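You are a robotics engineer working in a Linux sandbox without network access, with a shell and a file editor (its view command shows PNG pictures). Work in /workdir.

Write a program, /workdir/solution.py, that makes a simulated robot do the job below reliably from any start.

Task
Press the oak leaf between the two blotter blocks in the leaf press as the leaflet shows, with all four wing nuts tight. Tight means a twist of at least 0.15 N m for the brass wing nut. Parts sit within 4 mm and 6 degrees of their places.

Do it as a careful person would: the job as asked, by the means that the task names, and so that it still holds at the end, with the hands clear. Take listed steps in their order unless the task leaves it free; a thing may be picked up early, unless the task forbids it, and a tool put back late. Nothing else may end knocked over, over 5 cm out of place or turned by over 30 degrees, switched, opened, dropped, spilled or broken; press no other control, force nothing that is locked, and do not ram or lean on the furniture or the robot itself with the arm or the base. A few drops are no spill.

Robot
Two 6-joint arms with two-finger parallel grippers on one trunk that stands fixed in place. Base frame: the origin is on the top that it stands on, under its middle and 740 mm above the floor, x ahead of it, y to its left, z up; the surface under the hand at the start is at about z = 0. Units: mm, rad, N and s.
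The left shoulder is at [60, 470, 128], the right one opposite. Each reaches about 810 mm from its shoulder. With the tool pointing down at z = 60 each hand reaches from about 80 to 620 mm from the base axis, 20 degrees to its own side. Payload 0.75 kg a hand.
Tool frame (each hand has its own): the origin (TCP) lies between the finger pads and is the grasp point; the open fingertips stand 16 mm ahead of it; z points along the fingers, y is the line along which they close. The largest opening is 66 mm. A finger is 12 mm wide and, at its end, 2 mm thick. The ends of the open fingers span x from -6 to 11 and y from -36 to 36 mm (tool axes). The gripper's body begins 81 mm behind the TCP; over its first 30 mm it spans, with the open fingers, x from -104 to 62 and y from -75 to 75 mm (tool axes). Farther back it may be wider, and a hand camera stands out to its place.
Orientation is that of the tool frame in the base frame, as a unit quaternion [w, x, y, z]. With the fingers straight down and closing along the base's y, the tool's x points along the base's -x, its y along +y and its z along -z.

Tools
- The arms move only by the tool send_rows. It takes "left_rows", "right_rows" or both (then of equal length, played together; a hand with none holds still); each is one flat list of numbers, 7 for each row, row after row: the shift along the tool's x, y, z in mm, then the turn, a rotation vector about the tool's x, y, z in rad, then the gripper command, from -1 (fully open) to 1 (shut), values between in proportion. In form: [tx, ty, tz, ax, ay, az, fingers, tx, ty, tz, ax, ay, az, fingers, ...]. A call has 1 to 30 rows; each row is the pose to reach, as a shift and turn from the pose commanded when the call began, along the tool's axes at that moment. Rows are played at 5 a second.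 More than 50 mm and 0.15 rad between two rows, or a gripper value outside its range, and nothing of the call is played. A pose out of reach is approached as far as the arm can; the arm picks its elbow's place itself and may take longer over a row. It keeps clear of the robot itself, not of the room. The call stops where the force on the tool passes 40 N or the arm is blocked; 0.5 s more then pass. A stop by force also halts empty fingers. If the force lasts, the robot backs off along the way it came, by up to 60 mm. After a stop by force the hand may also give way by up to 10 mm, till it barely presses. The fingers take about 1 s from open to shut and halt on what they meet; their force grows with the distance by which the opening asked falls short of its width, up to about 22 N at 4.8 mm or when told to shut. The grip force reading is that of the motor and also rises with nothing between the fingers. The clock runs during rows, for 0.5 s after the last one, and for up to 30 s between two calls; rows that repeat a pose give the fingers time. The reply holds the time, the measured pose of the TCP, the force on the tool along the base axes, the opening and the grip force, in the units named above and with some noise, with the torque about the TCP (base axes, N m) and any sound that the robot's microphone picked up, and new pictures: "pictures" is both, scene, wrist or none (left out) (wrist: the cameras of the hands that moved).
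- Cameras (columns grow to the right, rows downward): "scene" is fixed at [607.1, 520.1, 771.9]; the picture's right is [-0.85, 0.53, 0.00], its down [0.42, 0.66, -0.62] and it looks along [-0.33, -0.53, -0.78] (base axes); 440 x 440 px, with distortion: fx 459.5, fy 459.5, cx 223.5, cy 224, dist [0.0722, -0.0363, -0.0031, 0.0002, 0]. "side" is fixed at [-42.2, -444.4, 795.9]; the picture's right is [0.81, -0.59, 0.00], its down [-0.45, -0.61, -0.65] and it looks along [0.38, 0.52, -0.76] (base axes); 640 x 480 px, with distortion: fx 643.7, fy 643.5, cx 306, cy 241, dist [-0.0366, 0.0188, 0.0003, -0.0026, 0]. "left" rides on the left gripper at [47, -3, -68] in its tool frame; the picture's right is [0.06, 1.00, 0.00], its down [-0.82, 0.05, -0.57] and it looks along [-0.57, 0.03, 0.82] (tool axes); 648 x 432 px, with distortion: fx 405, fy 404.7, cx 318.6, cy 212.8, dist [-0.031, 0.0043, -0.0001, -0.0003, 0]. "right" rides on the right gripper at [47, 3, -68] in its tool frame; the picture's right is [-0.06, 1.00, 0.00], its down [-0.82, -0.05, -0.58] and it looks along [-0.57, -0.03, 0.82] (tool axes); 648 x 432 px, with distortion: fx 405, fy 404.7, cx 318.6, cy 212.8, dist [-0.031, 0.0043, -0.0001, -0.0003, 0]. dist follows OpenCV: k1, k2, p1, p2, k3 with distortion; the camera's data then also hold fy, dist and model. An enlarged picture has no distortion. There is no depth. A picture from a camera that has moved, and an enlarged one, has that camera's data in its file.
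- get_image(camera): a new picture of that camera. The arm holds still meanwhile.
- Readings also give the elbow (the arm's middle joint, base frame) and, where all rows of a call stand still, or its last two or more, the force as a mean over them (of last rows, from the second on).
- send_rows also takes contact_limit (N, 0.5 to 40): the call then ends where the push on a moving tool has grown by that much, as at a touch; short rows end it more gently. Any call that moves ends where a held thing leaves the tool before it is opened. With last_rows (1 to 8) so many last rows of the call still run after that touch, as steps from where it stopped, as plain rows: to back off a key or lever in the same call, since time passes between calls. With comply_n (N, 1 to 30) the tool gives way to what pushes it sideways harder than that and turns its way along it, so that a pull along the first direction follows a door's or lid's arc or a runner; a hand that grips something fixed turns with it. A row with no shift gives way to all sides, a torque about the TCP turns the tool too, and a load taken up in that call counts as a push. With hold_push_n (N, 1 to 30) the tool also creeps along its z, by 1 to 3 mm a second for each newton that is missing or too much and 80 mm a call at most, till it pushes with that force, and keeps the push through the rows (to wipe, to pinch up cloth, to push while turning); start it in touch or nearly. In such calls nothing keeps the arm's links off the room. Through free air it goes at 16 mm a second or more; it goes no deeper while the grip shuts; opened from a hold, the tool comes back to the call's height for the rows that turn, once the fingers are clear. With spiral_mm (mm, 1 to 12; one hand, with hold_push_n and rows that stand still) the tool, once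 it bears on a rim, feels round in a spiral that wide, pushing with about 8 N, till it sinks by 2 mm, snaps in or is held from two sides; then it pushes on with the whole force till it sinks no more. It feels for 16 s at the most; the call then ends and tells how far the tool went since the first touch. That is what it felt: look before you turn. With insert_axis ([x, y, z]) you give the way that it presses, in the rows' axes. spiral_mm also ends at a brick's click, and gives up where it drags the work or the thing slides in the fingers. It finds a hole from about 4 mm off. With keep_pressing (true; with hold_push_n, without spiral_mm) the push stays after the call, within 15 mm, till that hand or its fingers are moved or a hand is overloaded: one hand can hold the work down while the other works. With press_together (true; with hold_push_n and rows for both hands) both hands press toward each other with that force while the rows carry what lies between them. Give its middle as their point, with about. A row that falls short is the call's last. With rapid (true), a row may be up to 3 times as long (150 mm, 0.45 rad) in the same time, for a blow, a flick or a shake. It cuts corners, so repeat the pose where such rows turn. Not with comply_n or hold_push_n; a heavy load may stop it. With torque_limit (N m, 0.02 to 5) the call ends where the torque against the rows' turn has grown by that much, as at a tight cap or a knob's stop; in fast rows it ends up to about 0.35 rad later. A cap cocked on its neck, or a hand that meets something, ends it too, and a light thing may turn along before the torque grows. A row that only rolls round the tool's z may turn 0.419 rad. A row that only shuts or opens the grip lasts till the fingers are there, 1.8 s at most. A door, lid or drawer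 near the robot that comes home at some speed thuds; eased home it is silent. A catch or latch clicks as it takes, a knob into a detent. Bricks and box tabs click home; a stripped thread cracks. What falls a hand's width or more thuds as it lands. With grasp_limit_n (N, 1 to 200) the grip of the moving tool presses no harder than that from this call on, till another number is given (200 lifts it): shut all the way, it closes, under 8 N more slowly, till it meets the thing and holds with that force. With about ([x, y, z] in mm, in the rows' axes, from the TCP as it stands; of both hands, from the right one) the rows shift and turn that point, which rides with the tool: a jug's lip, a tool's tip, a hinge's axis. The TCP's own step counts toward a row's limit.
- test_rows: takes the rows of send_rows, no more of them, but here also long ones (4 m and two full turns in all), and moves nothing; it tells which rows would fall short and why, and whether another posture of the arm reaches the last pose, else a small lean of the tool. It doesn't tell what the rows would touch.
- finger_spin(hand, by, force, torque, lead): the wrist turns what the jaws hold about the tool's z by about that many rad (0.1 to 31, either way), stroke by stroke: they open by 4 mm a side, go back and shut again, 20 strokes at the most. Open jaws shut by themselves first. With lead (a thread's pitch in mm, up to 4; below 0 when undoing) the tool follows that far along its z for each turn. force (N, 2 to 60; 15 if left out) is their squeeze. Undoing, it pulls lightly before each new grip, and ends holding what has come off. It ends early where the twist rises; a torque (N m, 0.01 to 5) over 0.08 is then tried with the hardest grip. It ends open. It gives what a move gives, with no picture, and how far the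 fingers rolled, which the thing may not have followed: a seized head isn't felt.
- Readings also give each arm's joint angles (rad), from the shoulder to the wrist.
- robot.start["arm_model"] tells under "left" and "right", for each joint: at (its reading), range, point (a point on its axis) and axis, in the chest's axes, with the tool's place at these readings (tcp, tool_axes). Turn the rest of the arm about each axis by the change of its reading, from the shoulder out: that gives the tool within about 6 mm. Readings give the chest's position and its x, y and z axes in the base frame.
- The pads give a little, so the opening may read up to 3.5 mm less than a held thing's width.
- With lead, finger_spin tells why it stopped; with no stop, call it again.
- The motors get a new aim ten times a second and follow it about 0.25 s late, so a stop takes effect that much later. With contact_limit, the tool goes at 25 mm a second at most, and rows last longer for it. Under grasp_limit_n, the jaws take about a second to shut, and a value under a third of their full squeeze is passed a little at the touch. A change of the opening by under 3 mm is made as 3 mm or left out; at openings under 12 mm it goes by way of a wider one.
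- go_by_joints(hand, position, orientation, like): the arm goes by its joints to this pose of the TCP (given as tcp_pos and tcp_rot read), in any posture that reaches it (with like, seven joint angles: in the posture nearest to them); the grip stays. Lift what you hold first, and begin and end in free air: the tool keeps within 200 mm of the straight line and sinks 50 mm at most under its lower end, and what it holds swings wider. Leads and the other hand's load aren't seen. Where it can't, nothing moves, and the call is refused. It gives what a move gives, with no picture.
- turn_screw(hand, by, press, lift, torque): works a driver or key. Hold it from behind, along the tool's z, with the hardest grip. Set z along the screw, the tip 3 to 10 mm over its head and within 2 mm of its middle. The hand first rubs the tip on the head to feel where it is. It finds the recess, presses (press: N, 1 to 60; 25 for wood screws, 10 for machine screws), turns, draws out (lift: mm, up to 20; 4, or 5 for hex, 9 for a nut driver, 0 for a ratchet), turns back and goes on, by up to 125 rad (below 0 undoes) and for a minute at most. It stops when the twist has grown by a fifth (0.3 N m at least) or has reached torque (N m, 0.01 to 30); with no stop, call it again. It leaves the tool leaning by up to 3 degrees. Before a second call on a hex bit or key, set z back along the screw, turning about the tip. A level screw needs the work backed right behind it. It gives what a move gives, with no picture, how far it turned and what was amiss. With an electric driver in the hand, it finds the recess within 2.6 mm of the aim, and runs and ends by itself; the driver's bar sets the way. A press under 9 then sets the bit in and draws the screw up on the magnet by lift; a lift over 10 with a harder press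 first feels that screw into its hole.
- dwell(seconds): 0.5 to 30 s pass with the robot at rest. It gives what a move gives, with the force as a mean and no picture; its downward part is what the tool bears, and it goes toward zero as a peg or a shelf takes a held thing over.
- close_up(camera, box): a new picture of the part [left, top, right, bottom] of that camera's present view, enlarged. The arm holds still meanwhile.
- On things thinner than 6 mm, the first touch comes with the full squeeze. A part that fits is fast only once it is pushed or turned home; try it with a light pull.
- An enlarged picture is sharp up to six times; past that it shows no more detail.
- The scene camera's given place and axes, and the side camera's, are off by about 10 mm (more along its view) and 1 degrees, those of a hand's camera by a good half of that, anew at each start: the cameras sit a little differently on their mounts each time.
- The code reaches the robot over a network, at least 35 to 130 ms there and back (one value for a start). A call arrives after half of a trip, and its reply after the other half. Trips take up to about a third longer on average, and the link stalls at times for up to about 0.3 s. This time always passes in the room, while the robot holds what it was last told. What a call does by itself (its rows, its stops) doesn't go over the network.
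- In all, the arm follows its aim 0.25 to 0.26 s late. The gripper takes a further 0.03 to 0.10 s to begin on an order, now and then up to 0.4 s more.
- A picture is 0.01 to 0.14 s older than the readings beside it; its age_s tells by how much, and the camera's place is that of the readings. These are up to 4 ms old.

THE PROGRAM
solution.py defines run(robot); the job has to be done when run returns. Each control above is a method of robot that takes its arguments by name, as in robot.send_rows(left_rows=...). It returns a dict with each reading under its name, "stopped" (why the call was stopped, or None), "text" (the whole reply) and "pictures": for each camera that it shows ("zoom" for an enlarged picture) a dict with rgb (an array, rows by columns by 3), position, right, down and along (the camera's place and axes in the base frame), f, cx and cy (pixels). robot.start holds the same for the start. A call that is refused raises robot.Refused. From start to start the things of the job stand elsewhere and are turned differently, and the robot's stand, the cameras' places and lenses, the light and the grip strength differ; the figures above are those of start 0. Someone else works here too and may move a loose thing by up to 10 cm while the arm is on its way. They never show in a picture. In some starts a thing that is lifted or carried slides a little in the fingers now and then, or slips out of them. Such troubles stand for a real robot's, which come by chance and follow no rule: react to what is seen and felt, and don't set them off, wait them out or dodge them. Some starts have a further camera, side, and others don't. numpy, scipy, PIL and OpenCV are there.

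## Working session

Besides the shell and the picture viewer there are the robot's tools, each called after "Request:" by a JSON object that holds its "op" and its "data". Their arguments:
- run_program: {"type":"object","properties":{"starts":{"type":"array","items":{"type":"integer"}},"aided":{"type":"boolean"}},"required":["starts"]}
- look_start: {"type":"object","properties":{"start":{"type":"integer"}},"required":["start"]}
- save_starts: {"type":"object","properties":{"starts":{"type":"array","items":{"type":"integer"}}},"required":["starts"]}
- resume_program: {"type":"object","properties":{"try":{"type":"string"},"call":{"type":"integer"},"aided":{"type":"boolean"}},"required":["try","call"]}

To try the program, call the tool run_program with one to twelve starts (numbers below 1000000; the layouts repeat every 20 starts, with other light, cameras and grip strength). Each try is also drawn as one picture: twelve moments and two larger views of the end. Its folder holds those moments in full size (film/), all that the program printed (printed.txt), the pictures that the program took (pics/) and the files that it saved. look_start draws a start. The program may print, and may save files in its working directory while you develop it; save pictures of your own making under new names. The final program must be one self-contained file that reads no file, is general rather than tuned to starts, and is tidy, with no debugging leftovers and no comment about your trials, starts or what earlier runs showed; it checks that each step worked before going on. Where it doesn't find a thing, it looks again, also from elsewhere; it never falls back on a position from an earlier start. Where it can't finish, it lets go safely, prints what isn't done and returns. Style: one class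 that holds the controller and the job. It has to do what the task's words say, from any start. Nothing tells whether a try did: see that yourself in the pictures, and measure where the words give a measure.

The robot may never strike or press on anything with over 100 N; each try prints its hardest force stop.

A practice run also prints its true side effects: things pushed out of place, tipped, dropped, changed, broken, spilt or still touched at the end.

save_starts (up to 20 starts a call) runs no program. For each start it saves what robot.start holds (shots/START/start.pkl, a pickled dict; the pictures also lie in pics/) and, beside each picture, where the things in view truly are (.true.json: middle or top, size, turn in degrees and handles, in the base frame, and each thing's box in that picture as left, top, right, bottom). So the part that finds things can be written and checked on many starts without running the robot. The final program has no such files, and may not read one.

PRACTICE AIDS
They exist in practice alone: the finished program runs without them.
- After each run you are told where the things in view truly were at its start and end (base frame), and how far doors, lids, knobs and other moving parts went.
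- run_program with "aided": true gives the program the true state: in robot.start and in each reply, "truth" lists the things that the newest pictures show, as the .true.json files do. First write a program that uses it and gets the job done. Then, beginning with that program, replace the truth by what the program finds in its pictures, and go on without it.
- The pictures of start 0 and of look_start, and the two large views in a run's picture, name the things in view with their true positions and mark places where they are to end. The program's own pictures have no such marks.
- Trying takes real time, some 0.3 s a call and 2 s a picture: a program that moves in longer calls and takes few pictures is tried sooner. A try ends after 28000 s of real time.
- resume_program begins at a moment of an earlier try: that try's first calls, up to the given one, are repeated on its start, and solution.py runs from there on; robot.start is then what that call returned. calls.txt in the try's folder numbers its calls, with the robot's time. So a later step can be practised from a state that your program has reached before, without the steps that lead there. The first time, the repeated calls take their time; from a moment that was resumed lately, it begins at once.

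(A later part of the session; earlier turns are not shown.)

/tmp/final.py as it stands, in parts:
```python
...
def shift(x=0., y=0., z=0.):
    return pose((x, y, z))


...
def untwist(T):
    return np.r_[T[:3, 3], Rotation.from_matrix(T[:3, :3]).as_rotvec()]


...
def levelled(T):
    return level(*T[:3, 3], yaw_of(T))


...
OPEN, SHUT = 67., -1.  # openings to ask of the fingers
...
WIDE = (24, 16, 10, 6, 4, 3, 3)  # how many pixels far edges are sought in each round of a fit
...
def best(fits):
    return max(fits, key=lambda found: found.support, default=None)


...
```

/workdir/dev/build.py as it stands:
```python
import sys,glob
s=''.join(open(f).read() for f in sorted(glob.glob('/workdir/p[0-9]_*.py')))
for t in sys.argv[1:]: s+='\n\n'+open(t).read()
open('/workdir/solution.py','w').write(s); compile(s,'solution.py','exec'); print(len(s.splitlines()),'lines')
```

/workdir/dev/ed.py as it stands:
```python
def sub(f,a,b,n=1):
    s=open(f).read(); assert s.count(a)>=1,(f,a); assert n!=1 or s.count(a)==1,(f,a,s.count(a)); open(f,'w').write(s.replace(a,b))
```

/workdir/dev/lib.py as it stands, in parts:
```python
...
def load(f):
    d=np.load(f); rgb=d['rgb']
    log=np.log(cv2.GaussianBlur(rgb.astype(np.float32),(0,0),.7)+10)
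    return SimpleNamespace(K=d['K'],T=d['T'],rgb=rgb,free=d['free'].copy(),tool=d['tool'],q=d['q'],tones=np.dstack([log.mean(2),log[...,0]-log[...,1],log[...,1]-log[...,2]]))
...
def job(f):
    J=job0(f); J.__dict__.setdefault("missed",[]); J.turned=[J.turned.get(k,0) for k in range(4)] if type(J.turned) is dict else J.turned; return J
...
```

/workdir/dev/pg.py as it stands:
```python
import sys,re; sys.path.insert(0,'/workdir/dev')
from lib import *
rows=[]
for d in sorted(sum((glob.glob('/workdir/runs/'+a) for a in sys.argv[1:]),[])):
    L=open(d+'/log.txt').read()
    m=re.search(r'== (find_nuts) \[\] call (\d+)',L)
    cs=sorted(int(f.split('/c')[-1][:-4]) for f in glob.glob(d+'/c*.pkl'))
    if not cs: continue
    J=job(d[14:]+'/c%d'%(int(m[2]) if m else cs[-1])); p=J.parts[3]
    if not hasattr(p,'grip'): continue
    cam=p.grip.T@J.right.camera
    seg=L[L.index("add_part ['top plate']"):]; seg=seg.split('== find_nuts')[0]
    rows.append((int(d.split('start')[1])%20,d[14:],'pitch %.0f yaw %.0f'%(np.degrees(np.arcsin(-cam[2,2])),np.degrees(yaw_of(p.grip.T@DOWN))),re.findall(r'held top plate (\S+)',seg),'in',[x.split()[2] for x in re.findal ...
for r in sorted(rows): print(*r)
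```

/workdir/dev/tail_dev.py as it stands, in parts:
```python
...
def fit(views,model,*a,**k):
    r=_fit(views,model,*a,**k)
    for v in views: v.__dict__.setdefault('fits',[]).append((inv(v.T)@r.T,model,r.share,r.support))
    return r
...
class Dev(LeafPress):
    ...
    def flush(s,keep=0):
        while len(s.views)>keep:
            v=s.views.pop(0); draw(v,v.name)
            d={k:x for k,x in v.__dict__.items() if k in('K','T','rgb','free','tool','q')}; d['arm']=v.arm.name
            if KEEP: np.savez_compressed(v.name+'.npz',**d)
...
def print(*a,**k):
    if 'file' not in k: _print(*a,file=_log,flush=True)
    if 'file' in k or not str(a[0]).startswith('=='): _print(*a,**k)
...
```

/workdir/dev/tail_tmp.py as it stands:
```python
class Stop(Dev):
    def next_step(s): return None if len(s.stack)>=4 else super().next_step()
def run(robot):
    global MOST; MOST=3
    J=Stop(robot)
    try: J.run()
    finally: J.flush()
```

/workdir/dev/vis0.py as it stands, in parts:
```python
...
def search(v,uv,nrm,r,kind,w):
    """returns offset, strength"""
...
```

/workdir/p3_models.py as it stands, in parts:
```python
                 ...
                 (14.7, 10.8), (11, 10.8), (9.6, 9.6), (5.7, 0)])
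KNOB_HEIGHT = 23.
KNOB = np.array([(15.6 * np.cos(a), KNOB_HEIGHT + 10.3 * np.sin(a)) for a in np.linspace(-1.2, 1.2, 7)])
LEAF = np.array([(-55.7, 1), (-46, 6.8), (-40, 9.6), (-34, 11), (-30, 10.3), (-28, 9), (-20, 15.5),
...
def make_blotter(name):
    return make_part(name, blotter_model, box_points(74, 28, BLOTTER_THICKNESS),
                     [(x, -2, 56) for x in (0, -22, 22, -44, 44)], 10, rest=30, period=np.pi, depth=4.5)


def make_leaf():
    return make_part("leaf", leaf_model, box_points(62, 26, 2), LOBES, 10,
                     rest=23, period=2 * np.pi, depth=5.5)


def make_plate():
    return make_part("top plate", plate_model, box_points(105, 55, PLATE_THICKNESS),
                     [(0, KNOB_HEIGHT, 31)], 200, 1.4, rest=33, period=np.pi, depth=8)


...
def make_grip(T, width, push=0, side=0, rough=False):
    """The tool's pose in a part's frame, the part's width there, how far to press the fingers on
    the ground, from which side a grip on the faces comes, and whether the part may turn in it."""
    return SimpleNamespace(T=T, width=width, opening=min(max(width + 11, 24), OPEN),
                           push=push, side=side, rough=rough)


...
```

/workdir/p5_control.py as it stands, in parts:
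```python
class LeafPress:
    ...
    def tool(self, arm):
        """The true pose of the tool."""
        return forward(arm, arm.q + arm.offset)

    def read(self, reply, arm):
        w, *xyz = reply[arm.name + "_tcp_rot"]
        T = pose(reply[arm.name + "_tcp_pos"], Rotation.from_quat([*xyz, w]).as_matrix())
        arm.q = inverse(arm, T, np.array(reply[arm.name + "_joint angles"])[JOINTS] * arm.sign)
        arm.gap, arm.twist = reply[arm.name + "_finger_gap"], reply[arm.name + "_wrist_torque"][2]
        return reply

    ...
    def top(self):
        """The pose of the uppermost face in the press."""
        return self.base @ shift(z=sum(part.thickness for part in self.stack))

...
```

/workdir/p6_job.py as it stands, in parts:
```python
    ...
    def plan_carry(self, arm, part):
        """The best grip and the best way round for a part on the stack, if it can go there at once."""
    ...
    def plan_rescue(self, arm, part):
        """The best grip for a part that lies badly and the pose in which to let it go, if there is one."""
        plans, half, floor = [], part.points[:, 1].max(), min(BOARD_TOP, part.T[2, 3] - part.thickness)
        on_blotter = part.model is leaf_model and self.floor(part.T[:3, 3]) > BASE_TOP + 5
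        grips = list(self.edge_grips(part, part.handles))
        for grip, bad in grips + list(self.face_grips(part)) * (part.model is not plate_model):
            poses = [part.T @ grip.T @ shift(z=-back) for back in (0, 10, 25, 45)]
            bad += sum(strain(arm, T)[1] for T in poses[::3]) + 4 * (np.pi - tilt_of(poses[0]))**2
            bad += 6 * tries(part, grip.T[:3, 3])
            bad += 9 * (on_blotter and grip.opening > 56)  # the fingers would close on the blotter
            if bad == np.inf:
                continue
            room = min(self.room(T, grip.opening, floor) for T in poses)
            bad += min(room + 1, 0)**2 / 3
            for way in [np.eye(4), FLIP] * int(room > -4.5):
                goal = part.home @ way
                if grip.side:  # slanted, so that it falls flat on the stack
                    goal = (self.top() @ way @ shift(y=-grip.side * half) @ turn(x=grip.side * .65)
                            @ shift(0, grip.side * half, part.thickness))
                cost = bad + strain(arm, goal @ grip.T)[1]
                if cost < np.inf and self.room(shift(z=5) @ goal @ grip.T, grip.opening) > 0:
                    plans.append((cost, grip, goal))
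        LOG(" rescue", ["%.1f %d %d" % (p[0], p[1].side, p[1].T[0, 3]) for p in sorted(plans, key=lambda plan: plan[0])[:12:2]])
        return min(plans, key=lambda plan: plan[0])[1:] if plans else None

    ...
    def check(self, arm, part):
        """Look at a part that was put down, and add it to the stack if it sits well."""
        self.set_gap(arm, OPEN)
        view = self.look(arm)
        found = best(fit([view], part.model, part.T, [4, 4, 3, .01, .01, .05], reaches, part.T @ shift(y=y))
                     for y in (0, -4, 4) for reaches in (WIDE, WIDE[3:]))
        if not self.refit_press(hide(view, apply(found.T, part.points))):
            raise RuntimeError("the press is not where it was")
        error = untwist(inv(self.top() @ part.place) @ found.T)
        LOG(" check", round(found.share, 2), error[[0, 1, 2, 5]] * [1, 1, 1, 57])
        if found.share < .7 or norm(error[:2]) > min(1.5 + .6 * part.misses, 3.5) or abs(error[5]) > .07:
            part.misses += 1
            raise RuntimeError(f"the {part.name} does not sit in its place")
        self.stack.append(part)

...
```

```bash
cd /workdir && python3 - <<'E'
import sys; sys.path.insert(0,'dev')
from ed import sub
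sub('p3_models.py','KNOB_HEIGHT = 23.','KNOB_HEIGHT = 24.')
sub('p3_models.py','(15.6 * np.cos(a), KNOB_HEIGHT + 10.3 * np.sin(a))','(16.1 * np.cos(a), KNOB_HEIGHT + 9.8 * np.sin(a))')
sub('p3_models.py','period=np.pi, depth=8)','period=np.pi, depth=9)')
E
cat > dev/knob2.py <<'E'
import sys,re; sys.path.insert(0,'/workdir/dev')
import lib; from lib import *
for d in sorted(sum((glob.glob('/workdir/runs/'+a) for a in sys.argv[1:]),[])):
    L=open(d+'/log.txt').read()
    c0=int(re.search(r"add_part \['top plate'\] call (\d+)",L)[1])
    J=job(d[14:]+'/c%d'%c0); P=J.parts[3].T; B=J.top()
    vs=[(n,load(d+'/v%03d.npz'%n)) for n in range(c0,c0+45) if os.path.exists(d+'/v%03d.npz'%n) and 'right' in str(np.load(d+'/v%03d.npz'%n)['arm'])]
    k=[i for i,(n,v) in enumerate(vs) if norm(v.T[:3,3]-P[:3,3])<200]
    if not k: continue
    k=k[0]; v=vs[k][1]
    r=fit([v],plate_model,P,[5,5,2,.015,.015,.05],WIDE); T=levelled(r.T)
    held=inv(v.tool@shift(z=45))@T   # nominal, up to the correction made after the look
    J.parts[3].T=P; grip,place=J.plan_carry(J.right,J.parts[3]) if 0 else (None,None)
    # nominal grip from the commanded orientation
    G=inv(P)@v.tool@shift(z=45); held=inv(G)
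    n,w=vs[k+1]; guess=w.tool@held; out=''
    for spread in ([3,3,2,.06,.06,.06],[3,3,2,.012,.012,.012]):
        f=best(fit([w],plate_model,guess,spread,WIDE,shift(x,y)@guess) for x,y in product((-3,0,3),repeat=2))
        sd=np.sqrt(np.diag(inv(f.information+np.diag(1/np.square(spread)))))
        out+=' | %.2f %3d %s'%(f.share,f.support,untwist(inv(guess)@f.T)*[1,1,1,57,57,57])
        if spread[3]>.05: out+=' sd %s'%(sd*[1,1,1,57,57,57])
    print(d[14:],'%.2f'%r.share,n,out)
E
python3 dev/knob2.py '080_*' '079_*' '078_*3'
```

```text
078_start263 0.72 154  | 0.55  33 [ 1.16  3.19 -0.22 -0.19 -0.54  0.83] sd [0.21 0.67 0.48 0.17 0.14 0.32] | 0.56  33 [ 0.96  3.76  0.23 -0.15 -0.42  0.31]
078_start273 0.81 156  | 0.80  76 [ 0.13  0.78 -2.74 -0.14 -0.67  0.37] sd [0.09 0.05 0.07 0.08 0.05 0.06] | 0.80  76 [ 0.12  0.79 -2.73 -0.13 -0.66  0.35]
078_start283 0.79 219  | 0.29  16 [ 2.17  4.12 -0.19 -1.77 -3.45 -1.48] sd [0.2  0.94 0.69 0.24 0.24 0.53] | 0.18  13 [ 0.67  4.46 -0.66 -0.17  0.08  0.3 ]
079_start154 0.81 170  | 0.85  84 [-0.03 -2.2  -3.78 -0.01 -0.85 -0.26] sd [0.1  0.06 0.09 0.07 0.06 0.06] | 0.85  84 [-0.03 -2.21 -3.78 -0.01 -0.83 -0.25]
079_start174 0.84 195  | 0.79  81 [-1.05 -1.29 -1.39 -0.78  0.11 -0.62] sd [0.12 0.06 0.09 0.08 0.06 0.06] | 0.79  81 [-1.03 -1.29 -1.41 -0.75  0.1  -0.62]
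079_start203 0.74 228  | 0.91  43 [-0.04  0.68 -2.47 -0.78  0.59  0.09] sd [0.09 0.05 0.13 0.12 0.23 0.18] | 0.90  43 [-0.02  0.69 -2.46 -0.74  0.53  0.07]
079_start243 0.83 150  | 0.97  59 [-0.85  0.48 -3.13 -0.46 -0.31  0.22] sd [0.07 0.03 0.08 0.08 0.12 0.06] | 0.97  59 [-0.87  0.48 -3.11 -0.44 -0.29  0.22]
079_start263 0.86 221  | 0.95  49 [ 1.38  0.94 -2.67 -0.63 -0.91  0.41] sd [0.12 0.04 0.12 0.1  0.24 0.14] | 0.94  50 [ 1.29  0.97 -2.54 -0.48 -0.78  0.26]
079_start283 0.82 161  | 0.89  42 [ 1.24  1.25 -1.1  -0.89  0.19 -0.5 ] sd [0.09 0.05 0.17 0.13 0.22 0.13] | 0.89  42 [ 1.23  1.25 -1.06 -0.85  0.19 -0.5 ]
080_start300 0.92 175  | 0.83  69 [-1.16 -1.96  0.43 -0.13 -0.28 -0.2 ] sd [0.07 0.04 0.06 0.09 0.04 0.11] | 0.84  70 [-1.16 -1.96  0.43 -0.12 -0.28 -0.17]
080_start301 0.88 152  | 0.77  64 [ 1.32 -1.02 -0.53 -0.98 -0.67  0.74] sd [0.12 0.08 0.1  0.07 0.07 0.1 ] | 0.74  61 [ 1.12 -0.8  -0.22 -0.78 -0.44  0.38]
080_start302 0.79 165  | 0.64  36 [ 1.04  0.62 -0.8  -0.86  0.41  1.01] sd [0.08 0.18 0.17 0.12 0.06 0.1 ] | 0.60  34 [ 1.08  0.62 -0.79 -0.84  0.29  0.52]
080_start303 0.80 150  | 0.94  34 [ 0.71 -0.05 -1.09 -1.03  0.11 -0.05] sd [0.1  0.05 0.12 0.14 0.26 0.22] | 0.94  34 [ 0.69 -0.04 -1.04 -0.95  0.14 -0.12]
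080_start304 0.92 226  | 0.77  62 [-0.41  0.29 -0.64  0.34 -0.65  0.2 ] sd [0.07 0.05 0.06 0.09 0.04 0.08] | 0.77  62 [-0.4   0.3  -0.64  0.32 -0.64  0.19]
080_start305 0.82 151  | 0.68  62 [-0.94  0.59 -3.86 -0.34 -0.59  0.11] sd [0.11 0.06 0.08 0.09 0.07 0.07] | 0.71  64 [-1.1   0.61 -3.78 -0.27 -0.5   0.05]
080_start306 0.87 158  | 0.81  72 [ 0.69 -0.4  -0.13 -0.01 -0.47  0.06] sd [0.06 0.04 0.07 0.07 0.04 0.07] | 0.81  73 [ 0.69 -0.4  -0.13 -0.02 -0.47  0.05]
080_start307 0.94 151  | 0.90  76 [0.78 0.01 1.36 0.   0.04 0.08] sd [0.06 0.04 0.06 0.09 0.04 0.12] | 0.89  75 [ 0.78  0.01  1.37 -0.01  0.04  0.05]
080_start308 0.93 162  | 0.92  85 [ 0.67 -1.18 -0.64  0.22 -0.55 -0.03] sd [0.09 0.06 0.07 0.11 0.05 0.05] | 0.92  85 [ 0.66 -1.17 -0.63  0.2  -0.55 -0.03]
080_start309 0.87 156  | 0.87  81 [ 1.19  1.16  0.57  0.15 -0.63  0.25] sd [0.09 0.06 0.06 0.09 0.04 0.06] | 0.87  81 [ 1.21  1.17  0.57  0.14 -0.62  0.25]
080_start310 0.91 230  | 0.84  75 [-0.29 -0.47 -0.91 -0.23 -0.37 -0.07] sd [0.07 0.04 0.08 0.08 0.06 0.06] | 0.84  75 [-0.31 -0.47 -0.9  -0.22 -0.36 -0.08]
080_start311 0.89 156  | 0.87  77 [-0.69 -1.47 -1.61 -0.21 -0.46  0.07] sd [0.06 0.04 0.06 0.08 0.04 0.09] | 0.87  77 [-0.68 -1.47 -1.61 -0.19 -0.46  0.07]
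```

```bash
cd /workdir && python3 dev/build.py dev/tail_dev.py dev/tail_tmp.py
```

```text
1937 lines
```

Request:
{"op": "run_program", "data": {"starts": [303,323,343,363,262,322,342,314]}}

```text
start 303: the program ran to its end; ended at 305 s after 180 calls; force stops 0; side effects: none; picture: runs/081_start303/film.png
truly, at the start (base frame, mm): leaf press base middle [298.0, 115.0, 40.0], turned -29.0 degrees; blotter block middle [260.0, 320.0, 26.0], turned -90.0 degrees; blotter block middle [440.0, 320.0, 26.0], turned -90.0 degrees; orange oak leaf middle [350.0, 325.0, 22.0], turned -90.0 degrees; press top plate middle [280.0, -155.0, 43.0], turned -90.0 degrees; brass wing nut middle [385.0, -115.0, 20.0], turned -90.0 degrees; brass wing nut middle [455.0, -115.0, 20.0], turned -90.0 degrees; brass wing nut middle [395.0, -191.0, 16.0], turned -108.0 degrees; brass wing nut middle [455.0, -195.0, 20.0], turned -90.0 degrees; press parts board middle [355.0, 85.0, 11.0], turned -90.0 degrees; leaf press leaflet middle [619.0, 59.0, 133.0], turned -91.0 degrees
truly, at the end (base frame, mm): leaf press base middle [298.0, 115.0, 40.0], turned -29.0 degrees; blotter block middle [298.0, 115.0, 44.0], turned -28.0 degrees; blotter block middle [298.0, 115.0, 33.0], turned -29.0 degrees; orange oak leaf middle [293.0, 117.0, 39.0], turned -29.0 degrees; press top plate middle [298.0, 114.0, 72.0], turned 151.0 degrees; brass wing nut middle [385.0, -115.0, 20.0], turned -90.0 degrees; brass wing nut middle [455.0, -115.0, 20.0], turned -90.0 degrees; brass wing nut middle [395.0, -191.0, 16.0], turned -108.0 degrees; brass wing nut middle [455.0, -195.0, 20.0], turned -90.0 degrees; striped runner middle [391.0, 580.0, 15.0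], its own corners [[391.0, 555.0, 1.0], [244.0, 628.0, 25.0], [261.0, 497.0, 1.0], [548.0, 548.0, 1.0]], 25% lying open; press parts board middle [355.0, 85.0, 11.0], turned -90.0 degrees
Not done: 4 wing nuts are not tight

start 323: the program ran to its end; ended at 314 s after 181 calls; force stops 0; side effects: none; picture: runs/081_start323/film.png
truly, at the start (base frame, mm): leaf press base middle [298.0, 115.0, 40.0], turned -29.0 degrees; blotter block middle [260.0, 320.0, 26.0], turned -90.0 degrees; blotter block middle [440.0, 320.0, 26.0], turned -90.0 degrees; orange oak leaf middle [350.0, 325.0, 22.0], turned -90.0 degrees; press top plate middle [280.0, -155.0, 43.0], turned -90.0 degrees; brass wing nut middle [385.0, -115.0, 20.0], turned -90.0 degrees; brass wing nut middle [455.0, -115.0, 20.0], turned -90.0 degrees; brass wing nut middle [395.0, -191.0, 16.0], turned -108.0 degrees; brass wing nut middle [455.0, -195.0, 20.0], turned -90.0 degrees; press parts board middle [355.0, 85.0, 11.0], turned -90.0 degrees; leaf press leaflet middle [619.0, 59.0, 133.0], turned -91.0 degrees
truly, at the end (base frame, mm): leaf press base middle [298.0, 115.0, 40.0], turned -29.0 degrees; blotter block middle [298.0, 115.0, 33.0], turned -29.0 degrees; blotter block middle [298.0, 115.0, 44.0], turned -28.0 degrees; orange oak leaf middle [294.0, 117.0, 39.0], turned -28.0 degrees; press top plate middle [297.0, 115.0, 72.0], turned 152.0 degrees; brass wing nut middle [385.0, -115.0, 20.0], turned -90.0 degrees; brass wing nut middle [455.0, -115.0, 20.0], turned -90.0 degrees; brass wing nut middle [395.0, -191.0, 16.0], turned -108.0 degrees; brass wing nut middle [455.0, -195.0, 20.0], turned -90.0 degrees; striped runner middle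 [391.0, 580.0, 15.0], its own corners [[391.0, 555.0, 1.0], [244.0, 628.0, 25.0], [261.0, 497.0, 1.0], [548.0, 548.0, 1.0]], 25% lying open; press parts board middle [355.0, 85.0, 11.0], turned -90.0 degrees
Not done: 4 wing nuts are not tight

start 343: the program ran to its end; ended at 652 s after 374 calls; force stops 0; side effects: none; picture: runs/081_start343/film.png
truly, at the start (base frame, mm): leaf press base middle [298.0, 115.0, 40.0], turned -29.0 degrees; blotter block middle [260.0, 320.0, 26.0], turned -90.0 degrees; blotter block middle [440.0, 320.0, 26.0], turned -90.0 degrees; orange oak leaf middle [350.0, 325.0, 22.0], turned -90.0 degrees; press top plate middle [280.0, -155.0, 43.0], turned -90.0 degrees; brass wing nut middle [385.0, -115.0, 20.0], turned -90.0 degrees; brass wing nut middle [455.0, -115.0, 20.0], turned -90.0 degrees; brass wing nut middle [395.0, -191.0, 16.0], turned -108.0 degrees; brass wing nut middle [455.0, -195.0, 20.0], turned -90.0 degrees; press parts board middle [355.0, 85.0, 11.0], turned -90.0 degrees; leaf press leaflet middle [619.0, 59.0, 133.0], turned -91.0 degrees
truly, at the end (base frame, mm): leaf press base middle [298.0, 115.0, 40.0], turned -29.0 degrees; blotter block middle [298.0, 116.0, 33.0], turned -29.0 degrees; blotter block middle [297.0, 116.0, 44.0], turned -29.0 degrees; orange oak leaf middle [303.0, 113.0, 39.0], turned 151.0 degrees; press top plate middle [298.0, 114.0, 72.0], turned 151.0 degrees; brass wing nut middle [385.0, -115.0, 20.0], turned -90.0 degrees; brass wing nut middle [455.0, -115.0, 20.0], turned -90.0 degrees; brass wing nut middle [395.0, -191.0, 16.0], turned -108.0 degrees; brass wing nut middle [455.0, -195.0, 20.0], turned -90.0 degrees; striped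 runner middle [391.0, 580.0, 15.0], its own corners [[391.0, 555.0, 1.0], [244.0, 628.0, 25.0], [261.0, 497.0, 1.0], [548.0, 548.0, 1.0]], 25% lying open; press parts board middle [355.0, 85.0, 11.0], turned -90.0 degrees
Trying again: the leaf does not sit in its place
Trying again: the fingers missed the leaf
Trying again: the lower blotter does not sit in its place
Not done: 4 wing nuts are not tight

start 363: the program ran to its end; ended at 469 s after 260 calls; force stops 0; side effects: none; picture: runs/081_start363/film.png
truly, at the start (base frame, mm): leaf press base middle [298.0, 115.0, 40.0], turned -29.0 degrees; blotter block middle [260.0, 320.0, 26.0], turned -90.0 degrees; blotter block middle [440.0, 320.0, 26.0], turned -90.0 degrees; orange oak leaf middle [350.0, 325.0, 22.0], turned -90.0 degrees; press top plate middle [280.0, -155.0, 43.0], turned -90.0 degrees; brass wing nut middle [385.0, -115.0, 20.0], turned -90.0 degrees; brass wing nut middle [455.0, -115.0, 20.0], turned -90.0 degrees; brass wing nut middle [395.0, -191.0, 16.0], turned -108.0 degrees; brass wing nut middle [455.0, -195.0, 20.0], turned -90.0 degrees; press parts board middle [355.0, 85.0, 11.0], turned -90.0 degrees; leaf press leaflet middle [619.0, 59.0, 133.0], turned -91.0 degrees
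truly, at the end (base frame, mm): leaf press base middle [298.0, 115.0, 40.0], turned -29.0 degrees; blotter block middle [298.0, 116.0, 33.0], turned -29.0 degrees; blotter block middle [297.0, 116.0, 44.0], turned -29.0 degrees; orange oak leaf middle [295.0, 118.0, 39.0], turned -29.0 degrees; press top plate middle [298.0, 115.0, 72.0], turned 152.0 degrees; brass wing nut middle [385.0, -115.0, 20.0], turned -90.0 degrees; brass wing nut middle [455.0, -115.0, 20.0], turned -90.0 degrees; brass wing nut middle [395.0, -191.0, 16.0], turned -108.0 degrees; brass wing nut middle [455.0, -195.0, 20.0], turned -90.0 degrees; striped runner middle [391.0, 580.0, 15.0], its own corners [[391.0, 555.0, 1.0], [244.0, 628.0, 25.0], [261.0, 497.0, 1.0], [548.0, 548.0, 1.0]], 25% lying open; press parts board middle [355.0, 85.0, 11.0], turned -90.0 degrees
Trying again: the upper blotter does not sit in its place
Not done: 4 wing nuts are not tight

start 262: the program ran to its end; ended at 390 s after 194 calls; force stops 0; side effects: none; picture: runs/081_start262/film.png
truly, at the start (base frame, mm): leaf press base middle [250.0, 85.0, 40.0], turned -7.0 degrees; blotter block middle [215.0, 255.0, 26.0], turned -90.0 degrees; blotter block middle [395.0, 256.0, 26.0], turned -90.0 degrees; orange oak leaf middle [305.0, 260.0, 22.0], turned -90.0 degrees; press top plate middle [238.0, -220.0, 43.0], turned -90.0 degrees; brass wing nut middle [342.0, -180.0, 20.0], turned -90.0 degrees; brass wing nut middle [390.0, -185.0, 16.0], turned 26.0 degrees; brass wing nut middle [354.0, -243.0, 16.0], turned 94.0 degrees; brass wing nut middle [413.0, -259.0, 20.0], turned -90.0 degrees; press parts board middle [311.0, 20.0, 11.0], turned -90.0 degrees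; leaf press leaflet middle [569.0, -44.0, 133.0], turned -89.0 degrees; striped runner middle [341.0, 480.0, 15.0], its own corners [[341.0, 455.0, 1.0], [194.0, 528.0, 25.0], [211.0, 397.0, 1.0], [498.0, 448.0, 1.0]], 25% lying open
truly, at the end (base frame, mm): leaf press base middle [250.0, 85.0, 40.0], turned -7.0 degrees; blotter block middle [250.0, 85.0, 33.0], turned -7.0 degrees; blotter block middle [250.0, 86.0, 44.0], turned -6.0 degrees; orange oak leaf middle [246.0, 86.0, 39.0], turned -7.0 degrees; press top plate middle [251.0, 85.0, 72.0], turned -7.0 degrees; brass wing nut middle [342.0, -180.0, 20.0], turned -90.0 degrees; brass wing nut middle [390.0, -185.0, 16.0], turned 26.0 degrees; brass wing nut middle [354.0, -243.0, 16.0], turned 94.0 degrees; brass wing nut middle [413.0, -259.0, 20.0], turned -90.0 degrees; striped runner middle [341.0, 480.0, 15.0], its own corners [[341.0, 455.0, 1.0], [194.0, 528.0, 25.0], [211.0, 397.0, 1.0], [498.0, 448.0, 1.0]], 25% lying open; press parts board middle [311.0, 20.0, 11.0], turned -90.0 degrees; leaf press leaflet middle [569.0, -44.0, 133.0], turned -89.0 degrees
Not done: 4 wing nuts are not tight

start 322: the program ran to its end; ended at 354 s after 192 calls; force stops 0; side effects: none; picture: runs/081_start322/film.png
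truly, at the start (base frame, mm): leaf press base middle [250.0, 85.0, 40.0], turned -7.0 degrees; blotter block middle [215.0, 255.0, 26.0], turned -90.0 degrees; blotter block middle [395.0, 256.0, 26.0], turned -90.0 degrees; orange oak leaf middle [305.0, 260.0, 22.0], turned -90.0 degrees; press top plate middle [238.0, -220.0, 43.0], turned -90.0 degrees; brass wing nut middle [342.0, -180.0, 20.0], turned -90.0 degrees; brass wing nut middle [390.0, -185.0, 16.0], turned 26.0 degrees; brass wing nut middle [354.0, -243.0, 16.0], turned 94.0 degrees; brass wing nut middle [413.0, -259.0, 20.0], turned -90.0 degrees; press parts board middle [311.0, 20.0, 11.0], turned -90.0 degrees; leaf press leaflet middle [569.0, -44.0, 133.0], turned -89.0 degrees; striped runner middle [341.0, 480.0, 15.0], its own corners [[341.0, 455.0, 1.0], [194.0, 528.0, 25.0], [211.0, 397.0, 1.0], [498.0, 448.0, 1.0]], 25% lying open
truly, at the end (base frame, mm): leaf press base middle [250.0, 85.0, 40.0], turned -7.0 degrees; blotter block middle [249.0, 86.0, 44.0], turned -7.0 degrees; blotter block middle [249.0, 85.0, 33.0], turned -7.0 degrees; orange oak leaf middle [246.0, 85.0, 39.0], turned -7.0 degrees; press top plate middle [250.0, 85.0, 72.0], turned -7.0 degrees; brass wing nut middle [342.0, -180.0, 20.0], turned -90.0 degrees; brass wing nut middle [390.0, -185.0, 16.0], turned 26.0 degrees; brass wing nut middle [354.0, -243.0, 16.0], turned 94.0 degrees; brass wing nut middle [413.0, -259.0, 20.0], turned -90.0 degrees; striped runner middle [341.0, 480.0, 15.0], its own corners [[341.0, 455.0, 1.0], [194.0, 528.0, 25.0], [211.0, 397.0, 1.0], [498.0, 448.0, 1.0]], 25% lying open; press parts board middle [311.0, 20.0, 11.0], turned -90.0 degrees; leaf press leaflet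 middle [569.0, -44.0, 133.0], turned -89.0 degrees
Not done: 4 wing nuts are not tight

start 342: the program ran to its end; ended at 343 s after 192 calls; force stops 0; side effects: none; picture: runs/081_start342/film.png
truly, at the start (base frame, mm): leaf press base middle [250.0, 85.0, 40.0], turned -7.0 degrees; blotter block middle [215.0, 255.0, 26.0], turned -90.0 degrees; blotter block middle [395.0, 256.0, 26.0], turned -90.0 degrees; orange oak leaf middle [305.0, 260.0, 22.0], turned -90.0 degrees; press top plate middle [238.0, -220.0, 43.0], turned -90.0 degrees; brass wing nut middle [342.0, -180.0, 20.0], turned -90.0 degrees; brass wing nut middle [390.0, -185.0, 16.0], turned 26.0 degrees; brass wing nut middle [354.0, -243.0, 16.0], turned 94.0 degrees; brass wing nut middle [413.0, -259.0, 20.0], turned -90.0 degrees; press parts board middle [311.0, 20.0, 11.0], turned -90.0 degrees; leaf press leaflet middle [569.0, -44.0, 133.0], turned -89.0 degrees; striped runner middle [341.0, 480.0, 15.0], its own corners [[341.0, 455.0, 1.0], [194.0, 528.0, 25.0], [211.0, 397.0, 1.0], [498.0, 448.0, 1.0]], 25% lying open
truly, at the end (base frame, mm): leaf press base middle [250.0, 85.0, 40.0], turned -7.0 degrees; blotter block middle [249.0, 85.0, 33.0], turned -7.0 degrees; blotter block middle [249.0, 85.0, 44.0], turned -7.0 degrees; orange oak leaf middle [246.0, 85.0, 39.0], turned -7.0 degrees; press top plate middle [250.0, 85.0, 72.0], turned -7.0 degrees; brass wing nut middle [342.0, -180.0, 20.0], turned -90.0 degrees; brass wing nut middle [390.0, -185.0, 16.0], turned 26.0 degrees; brass wing nut middle [354.0, -243.0, 16.0], turned 94.0 degrees; brass wing nut middle [413.0, -259.0, 20.0], turned -90.0 degrees; striped runner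 middle [341.0, 480.0, 15.0], its own corners [[341.0, 455.0, 1.0], [194.0, 528.0, 25.0], [211.0, 397.0, 1.0], [498.0, 448.0, 1.0]], 25% lying open; press parts board middle [311.0, 20.0, 11.0], turned -90.0 degrees; leaf press leaflet middle [569.0, -44.0, 133.0], turned -89.0 degrees
Not done: 4 wing nuts are not tight

start 314: the program ran to its end; ended at 347 s after 175 calls; force stops 0; side effects: none; picture: runs/081_start314/film.png
truly, at the start (base frame, mm): leaf press base middle [295.0, 74.0, 40.0], turned 14.0 degrees; blotter block middle [263.0, 282.0, 26.0], turned -90.0 degrees; blotter block middle [443.0, 282.0, 26.0], turned -90.0 degrees; orange oak leaf middle [353.0, 287.0, 22.0], turned -90.0 degrees; press top plate middle [284.0, -193.0, 43.0], turned -90.0 degrees; brass wing nut middle [389.0, -153.0, 20.0], turned -90.0 degrees; brass wing nut middle [459.0, -153.0, 20.0], turned -90.0 degrees; brass wing nut middle [381.0, -222.0, 16.0], turned -79.0 degrees; brass wing nut middle [444.0, -219.0, 16.0], turned -172.0 degrees; press parts board middle [358.0, 47.0, 11.0], turned -90.0 degrees; leaf press leaflet middle [623.0, 29.0, 133.0], turned -91.0 degrees
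truly, at the end (base frame, mm): leaf press base middle [295.0, 74.0, 40.0], turned 14.0 degrees; blotter block middle [294.0, 73.0, 33.0], turned 14.0 degrees; blotter block middle [294.0, 74.0, 44.0], turned 14.0 degrees; orange oak leaf middle [290.0, 73.0, 39.0], turned 14.0 degrees; press top plate middle [295.0, 74.0, 72.0], turned -166.0 degrees; brass wing nut middle [389.0, -153.0, 20.0], turned -90.0 degrees; brass wing nut middle [459.0, -153.0, 20.0], turned -90.0 degrees; brass wing nut middle [381.0, -222.0, 16.0], turned -79.0 degrees; brass wing nut middle [444.0, -219.0, 16.0], turned -172.0 degrees; striped runner middle [391.0, 530.0, 15.0], its own corners [[391.0, 505.0, 1.0], [244.0, 578.0, 25.0], [261.0, 447.0, 1.0], [548.0, 498.0, 1.0]], 25% lying open; press parts board middle [358.0, 47.0, 11.0], turned -90.0 degrees
Not done: 4 wing nuts are not tight
```

```bash
cd /workdir && python3 dev/pg.py '081_*'; awk '/add_part \[.leaf/{p=1} /add_part \[.top/{p=0} p' runs/081_start343/log.txt | cut -c1-140 | head -70; grep -B7 -A1 "does not sit" runs/081_start363/log.txt runs/080_start310/log.txt runs/079_start203/log.txt | cut -d: -f2- | cut -c1-140
```

```text
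== add_part ['leaf'] call 77 t 149 real 187 cpu 36
  level ['0.93 150 0.011']
leaf [357.06 318.43  21.64 -90.53   0.  ]
 refit 0.82 79 [-0.73  0.42  1.7   0.07  0.07  0.02]
 at [ 0.21 -0.45  0.01]
 gap 51.5 52
 held leaf 0.71 [ 0.4  -0.46  0.32  0.02  0.21 -0.01] 51.5
 aside 1.0 6 [-1.14 -0.28  0.01]
 held leaf 0.67 [-0.03 -0.31  0.52  0.66  1.14  0.34] 51.5
 press 0.87 81 [-0.37 -0.1   0.01  0.01]
 put [ 0.79  0.25  2.07  0.66 -0.2  -0.08]
 press 0.97 114 [ 0.09 -0.07 -0.1  -0.01]
 check 0.96 [ 1.83  0.73  0.56 -0.21]
Trying again: the leaf does not sit in its place
 find press 0.97 236 [303.09 113.46  30.13 150.74   0.  ]
== add_part ['leaf'] call 118 t 204 real 246 cpu 39
  slanted ['0.99 319']
leaf [305.75 112.88  39.66 -29.53   0.  ]
 rescue ['1.7 0 -8', '3.1 0 -16', '3.4 0 -16', '3.7 0 -7', '4.6 0 -15', '5.1 0 -17']
 refit 0.9 112 [-0.79 -0.01  0.57  0.17  0.22  0.01]
 hover [ 0.61  1.51 -7.77 -0.74 -0.14 -0.05]
 sunk [ 0.08  1.81 -2.66 -1.07  0.52  0.2 ]
 at [ 0.08  1.81 -2.66]
 gap 27.7 43
Trying again: the fingers missed the leaf
 find press 0.93 226 [303.39 113.46  30.28 150.73   0.  ]
== add_part ['leaf'] call 149 t 258 real 304 cpu 55
  slanted ['0.80 256']
  slanted ['0.75 242']
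leaf [405.6   60.89  28.18  -0.98  17.27]
 rescue ['8.5 0 27', '8.8 0 14', '10.9 0 28', '11.7 0 34', '12.0 0 36', '12.3 0 26']
 refit 0.55 80 [ 0.57 -0.05  0.57 -0.08 -0.03  0.05]
  excess 3.4 -> 3.7
  excess 3.7 -> 3.5
  excess 3.5 -> 3.0
 at [ 1.75 -0.2  -2.69]
 gap 46.8 47
 held leaf 0.68 [ 0.12  0.49  0.69 -0.57  0.22 -0.02] 46.8
== add_part ['leaf'] call 190 t 354 real 427 cpu 91
  slanted ['0.89 286']
leaf [356.7  317.15  22.99  89.8    0.  ]
 find press 0.98 213 [303.13 113.77  29.94 150.79   0.  ]
 press 0.99 228 [-0.07  0.01  0.07  0.01]
 check 1.0 [-0.85 -2.73  0.08 -0.8 ]
Trying again: the lower blotter does not sit in its place
 find press 0.76 267 [303.18 113.65  30.32 150.79   0.  ]
== add_part ['lower blotter'] call 208 t 400 real 473 cpu 110
  slanted ['0.95 223']
lower blotter [304.94 115.57  38.4  150.01   0.  ]
 rescue ['0.1 0 -3', '1.5 0 3', '1.6 0 18', '1.8 0 -1', '1.9 0 -5', '2.0 0 18']
 refit 1.0 56 [ 0.11 -0.09 -0.27 -0.03  0.27  0.04]
 at [-1.   -0.42 -0.21]
 gap 55.4 56
 held lower blotter 0.99 [-0.23  0.77 -0.02 -0.13  0.45  0.15] 55.4
== add_part ['lower blotter'] call 240 t 446 real 514 cpu 120
  slanted ['1.00 235']
lower blotter [266.12 318.99  29.44  89.56   2.88]
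== add_part ['lower blotter'] call 244 t 452 real 529 cpu 131
  level ['1.00 94 0.003']
lower blotter [266.1  318.55  30.47  89.52   0.  ]
 refit 1.0 56 [ 0.18 -0.58 -0.81 -0.12  0.29  0.09]
 at [-0.3  -0.36 -0.59]
 gap 55.4 56
 held lower blotter 1.0 [-0.55  0.75 -0.02 -0.34  0.32  0.2 ] 55.4
 aside 1.0 22 [-2.05  1.66  0.06]
 held lower blotter 1.0 [ 0.14  0.01  0.04  0.01  0.05 -0.02] 55.4
 press 0.86 63 [-0.1  -0.22 -1.84  0.01]
 put [-0.02 -0.26 -0.   -0.12 -0.16  0.09]
 press 0.97 120 [0.25 0.28 0.26 0.01]
 check 1.0 [-0.33 -0.63  0.5   0.11]
runs/081_start363/log.txt- held upper blotter 0.93 [-0.07 -0.33 -0.69  0.01  0.33  0.1 ] 55.4
runs/081_start363/log.txt- aside 1.0 13 [-0.64 -0.12 -0.1 ]
runs/081_start363/log.txt- held upper blotter 0.94 [-0.08  0.02 -0.04 -0.13  0.02 -0.  ] 55.4
runs/081_start363/log.txt- press 0.97 76 [-0.82 -1.04 -0.17 -0.04]
runs/081_start363/log.txt- put [-0.16 -0.33 -0.68 -0.24  0.19  0.05]
runs/081_start363/log.txt- press 0.97 120 [ 0.79  0.99  0.22 -0.03]
runs/081_start363/log.txt- check 1.0 [-1.04 -1.39 -0.01  0.03]
Trying again: the upper blotter does not sit in its place
runs/081_start363/log.txt- find press 0.97 223 [302.82 112.98  30.53 150.99   0.  ]
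--
runs/080_start310/log.txt- held leaf 0.72 [ 0.12 -0.19 -0.58  0.2  -0.64  0.11] 51.4
runs/080_start310/log.txt- aside 1.0 11 [-0.26 -0.32 -0.01]
runs/080_start310/log.txt- held leaf 0.75 [ 0.32 -0.06  0.07  0.12  0.85  0.14] 51.4
runs/080_start310/log.txt- press 0.97 89 [ 0.28 -0.08 -0.13 -0.13]
runs/080_start310/log.txt- put [ 0.26  0.14 -0.65  0.04 -0.03 -0.1 ]
runs/080_start310/log.txt- press 0.97 113 [-0.27 -0.1   0.07  0.13]
runs/080_start310/log.txt- check 0.96 [0.76 1.44 0.13 0.39]
Trying again: the leaf does not sit in its place
runs/080_start310/log.txt- find press 0.97 158 [298.69  24.59  30.44 118.67   0.  ]
--
runs/079_start203/log.txt- held leaf 0.67 [ 0.22  0.29 -0.44 -0.08 -0.12 -0.2 ] 51.3
runs/079_start203/log.txt- aside 1.0 8 [-0.44 -0.09 -0.07]
runs/079_start203/log.txt- held leaf 0.7 [ 0.03  0.    0.02 -0.07  0.42  0.17] 51.3
runs/079_start203/log.txt- press 0.91 88 [-0.02 -0.14  0.33  0.05]
runs/079_start203/log.txt- put [-0.09  0.38 -0.26 -0.22 -0.08  0.02]
runs/079_start203/log.txt- press 0.95 121 [ 0.07 -0.11 -0.57 -0.04]
runs/079_start203/log.txt- check 0.94 [-2.18  0.47  0.51 -0.91]
Trying again: the leaf does not sit in its place
runs/079_start203/log.txt- find press 0.96 212 [303.08 113.2   29.77 151.01   0.  ]
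```

```bash
cd /workdir && python3 - <<'E'
import sys; sys.path.insert(0,'dev')
from ed import sub
sub('p3_models.py','opening=min(max(width + 11, 24), OPEN),','opening=np.clip(width + (7 if push else 11), 24, OPEN),')
sub('p6_job.py','on_blotter and grip.opening > 56','on_blotter and grip.opening > 52')
sub('p3_models.py','''                     [(x, -2, 56) for x in (0, -22, 22, -44, 44)], 10, rest=30, period=np.pi, depth=4.5)''','''                     [(x, -2, 56) for x in (0, -22, 22, -44, 44)], 10,
                     rest=30, period=np.pi, depth=4.5, tolerance=1.5)''')
sub('p3_models.py','rest=23, period=2 * np.pi, depth=5.5)','rest=23, period=2 * np.pi, depth=5.5, tolerance=2)')
sub('p6_job.py','''        if found.share < .7 or norm(error[:2]) > min(1.5 + .6 * part.misses, 3.5) or abs(error[5]) > .07:''','''        tolerance = min(part.tolerance + .6 * part.misses, 3.5)
        if found.share < .7 or norm(error[:2]) > tolerance or abs(error[5]) > .07:''')
E
cat > dev/tail_leaf.py <<'E'
class Stop(Dev):
    def next_step(s): return None if len(s.stack)>=2 else super().next_step()
    def check(s,arm,part):
        super().check(arm,part)
        s.forced=getattr(s,'forced',0)
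        if part.name=='leaf' and s.forced<2:
            s.forced+=1; s.stack.pop(); raise RuntimeError('forced')
def run(robot):
    global MOST; MOST=7
    J=Stop(robot)
    try: J.run()
    finally: J.flush()
E
python3 dev/build.py dev/tail_dev.py dev/tail_leaf.py
```

```text
1944 lines
```

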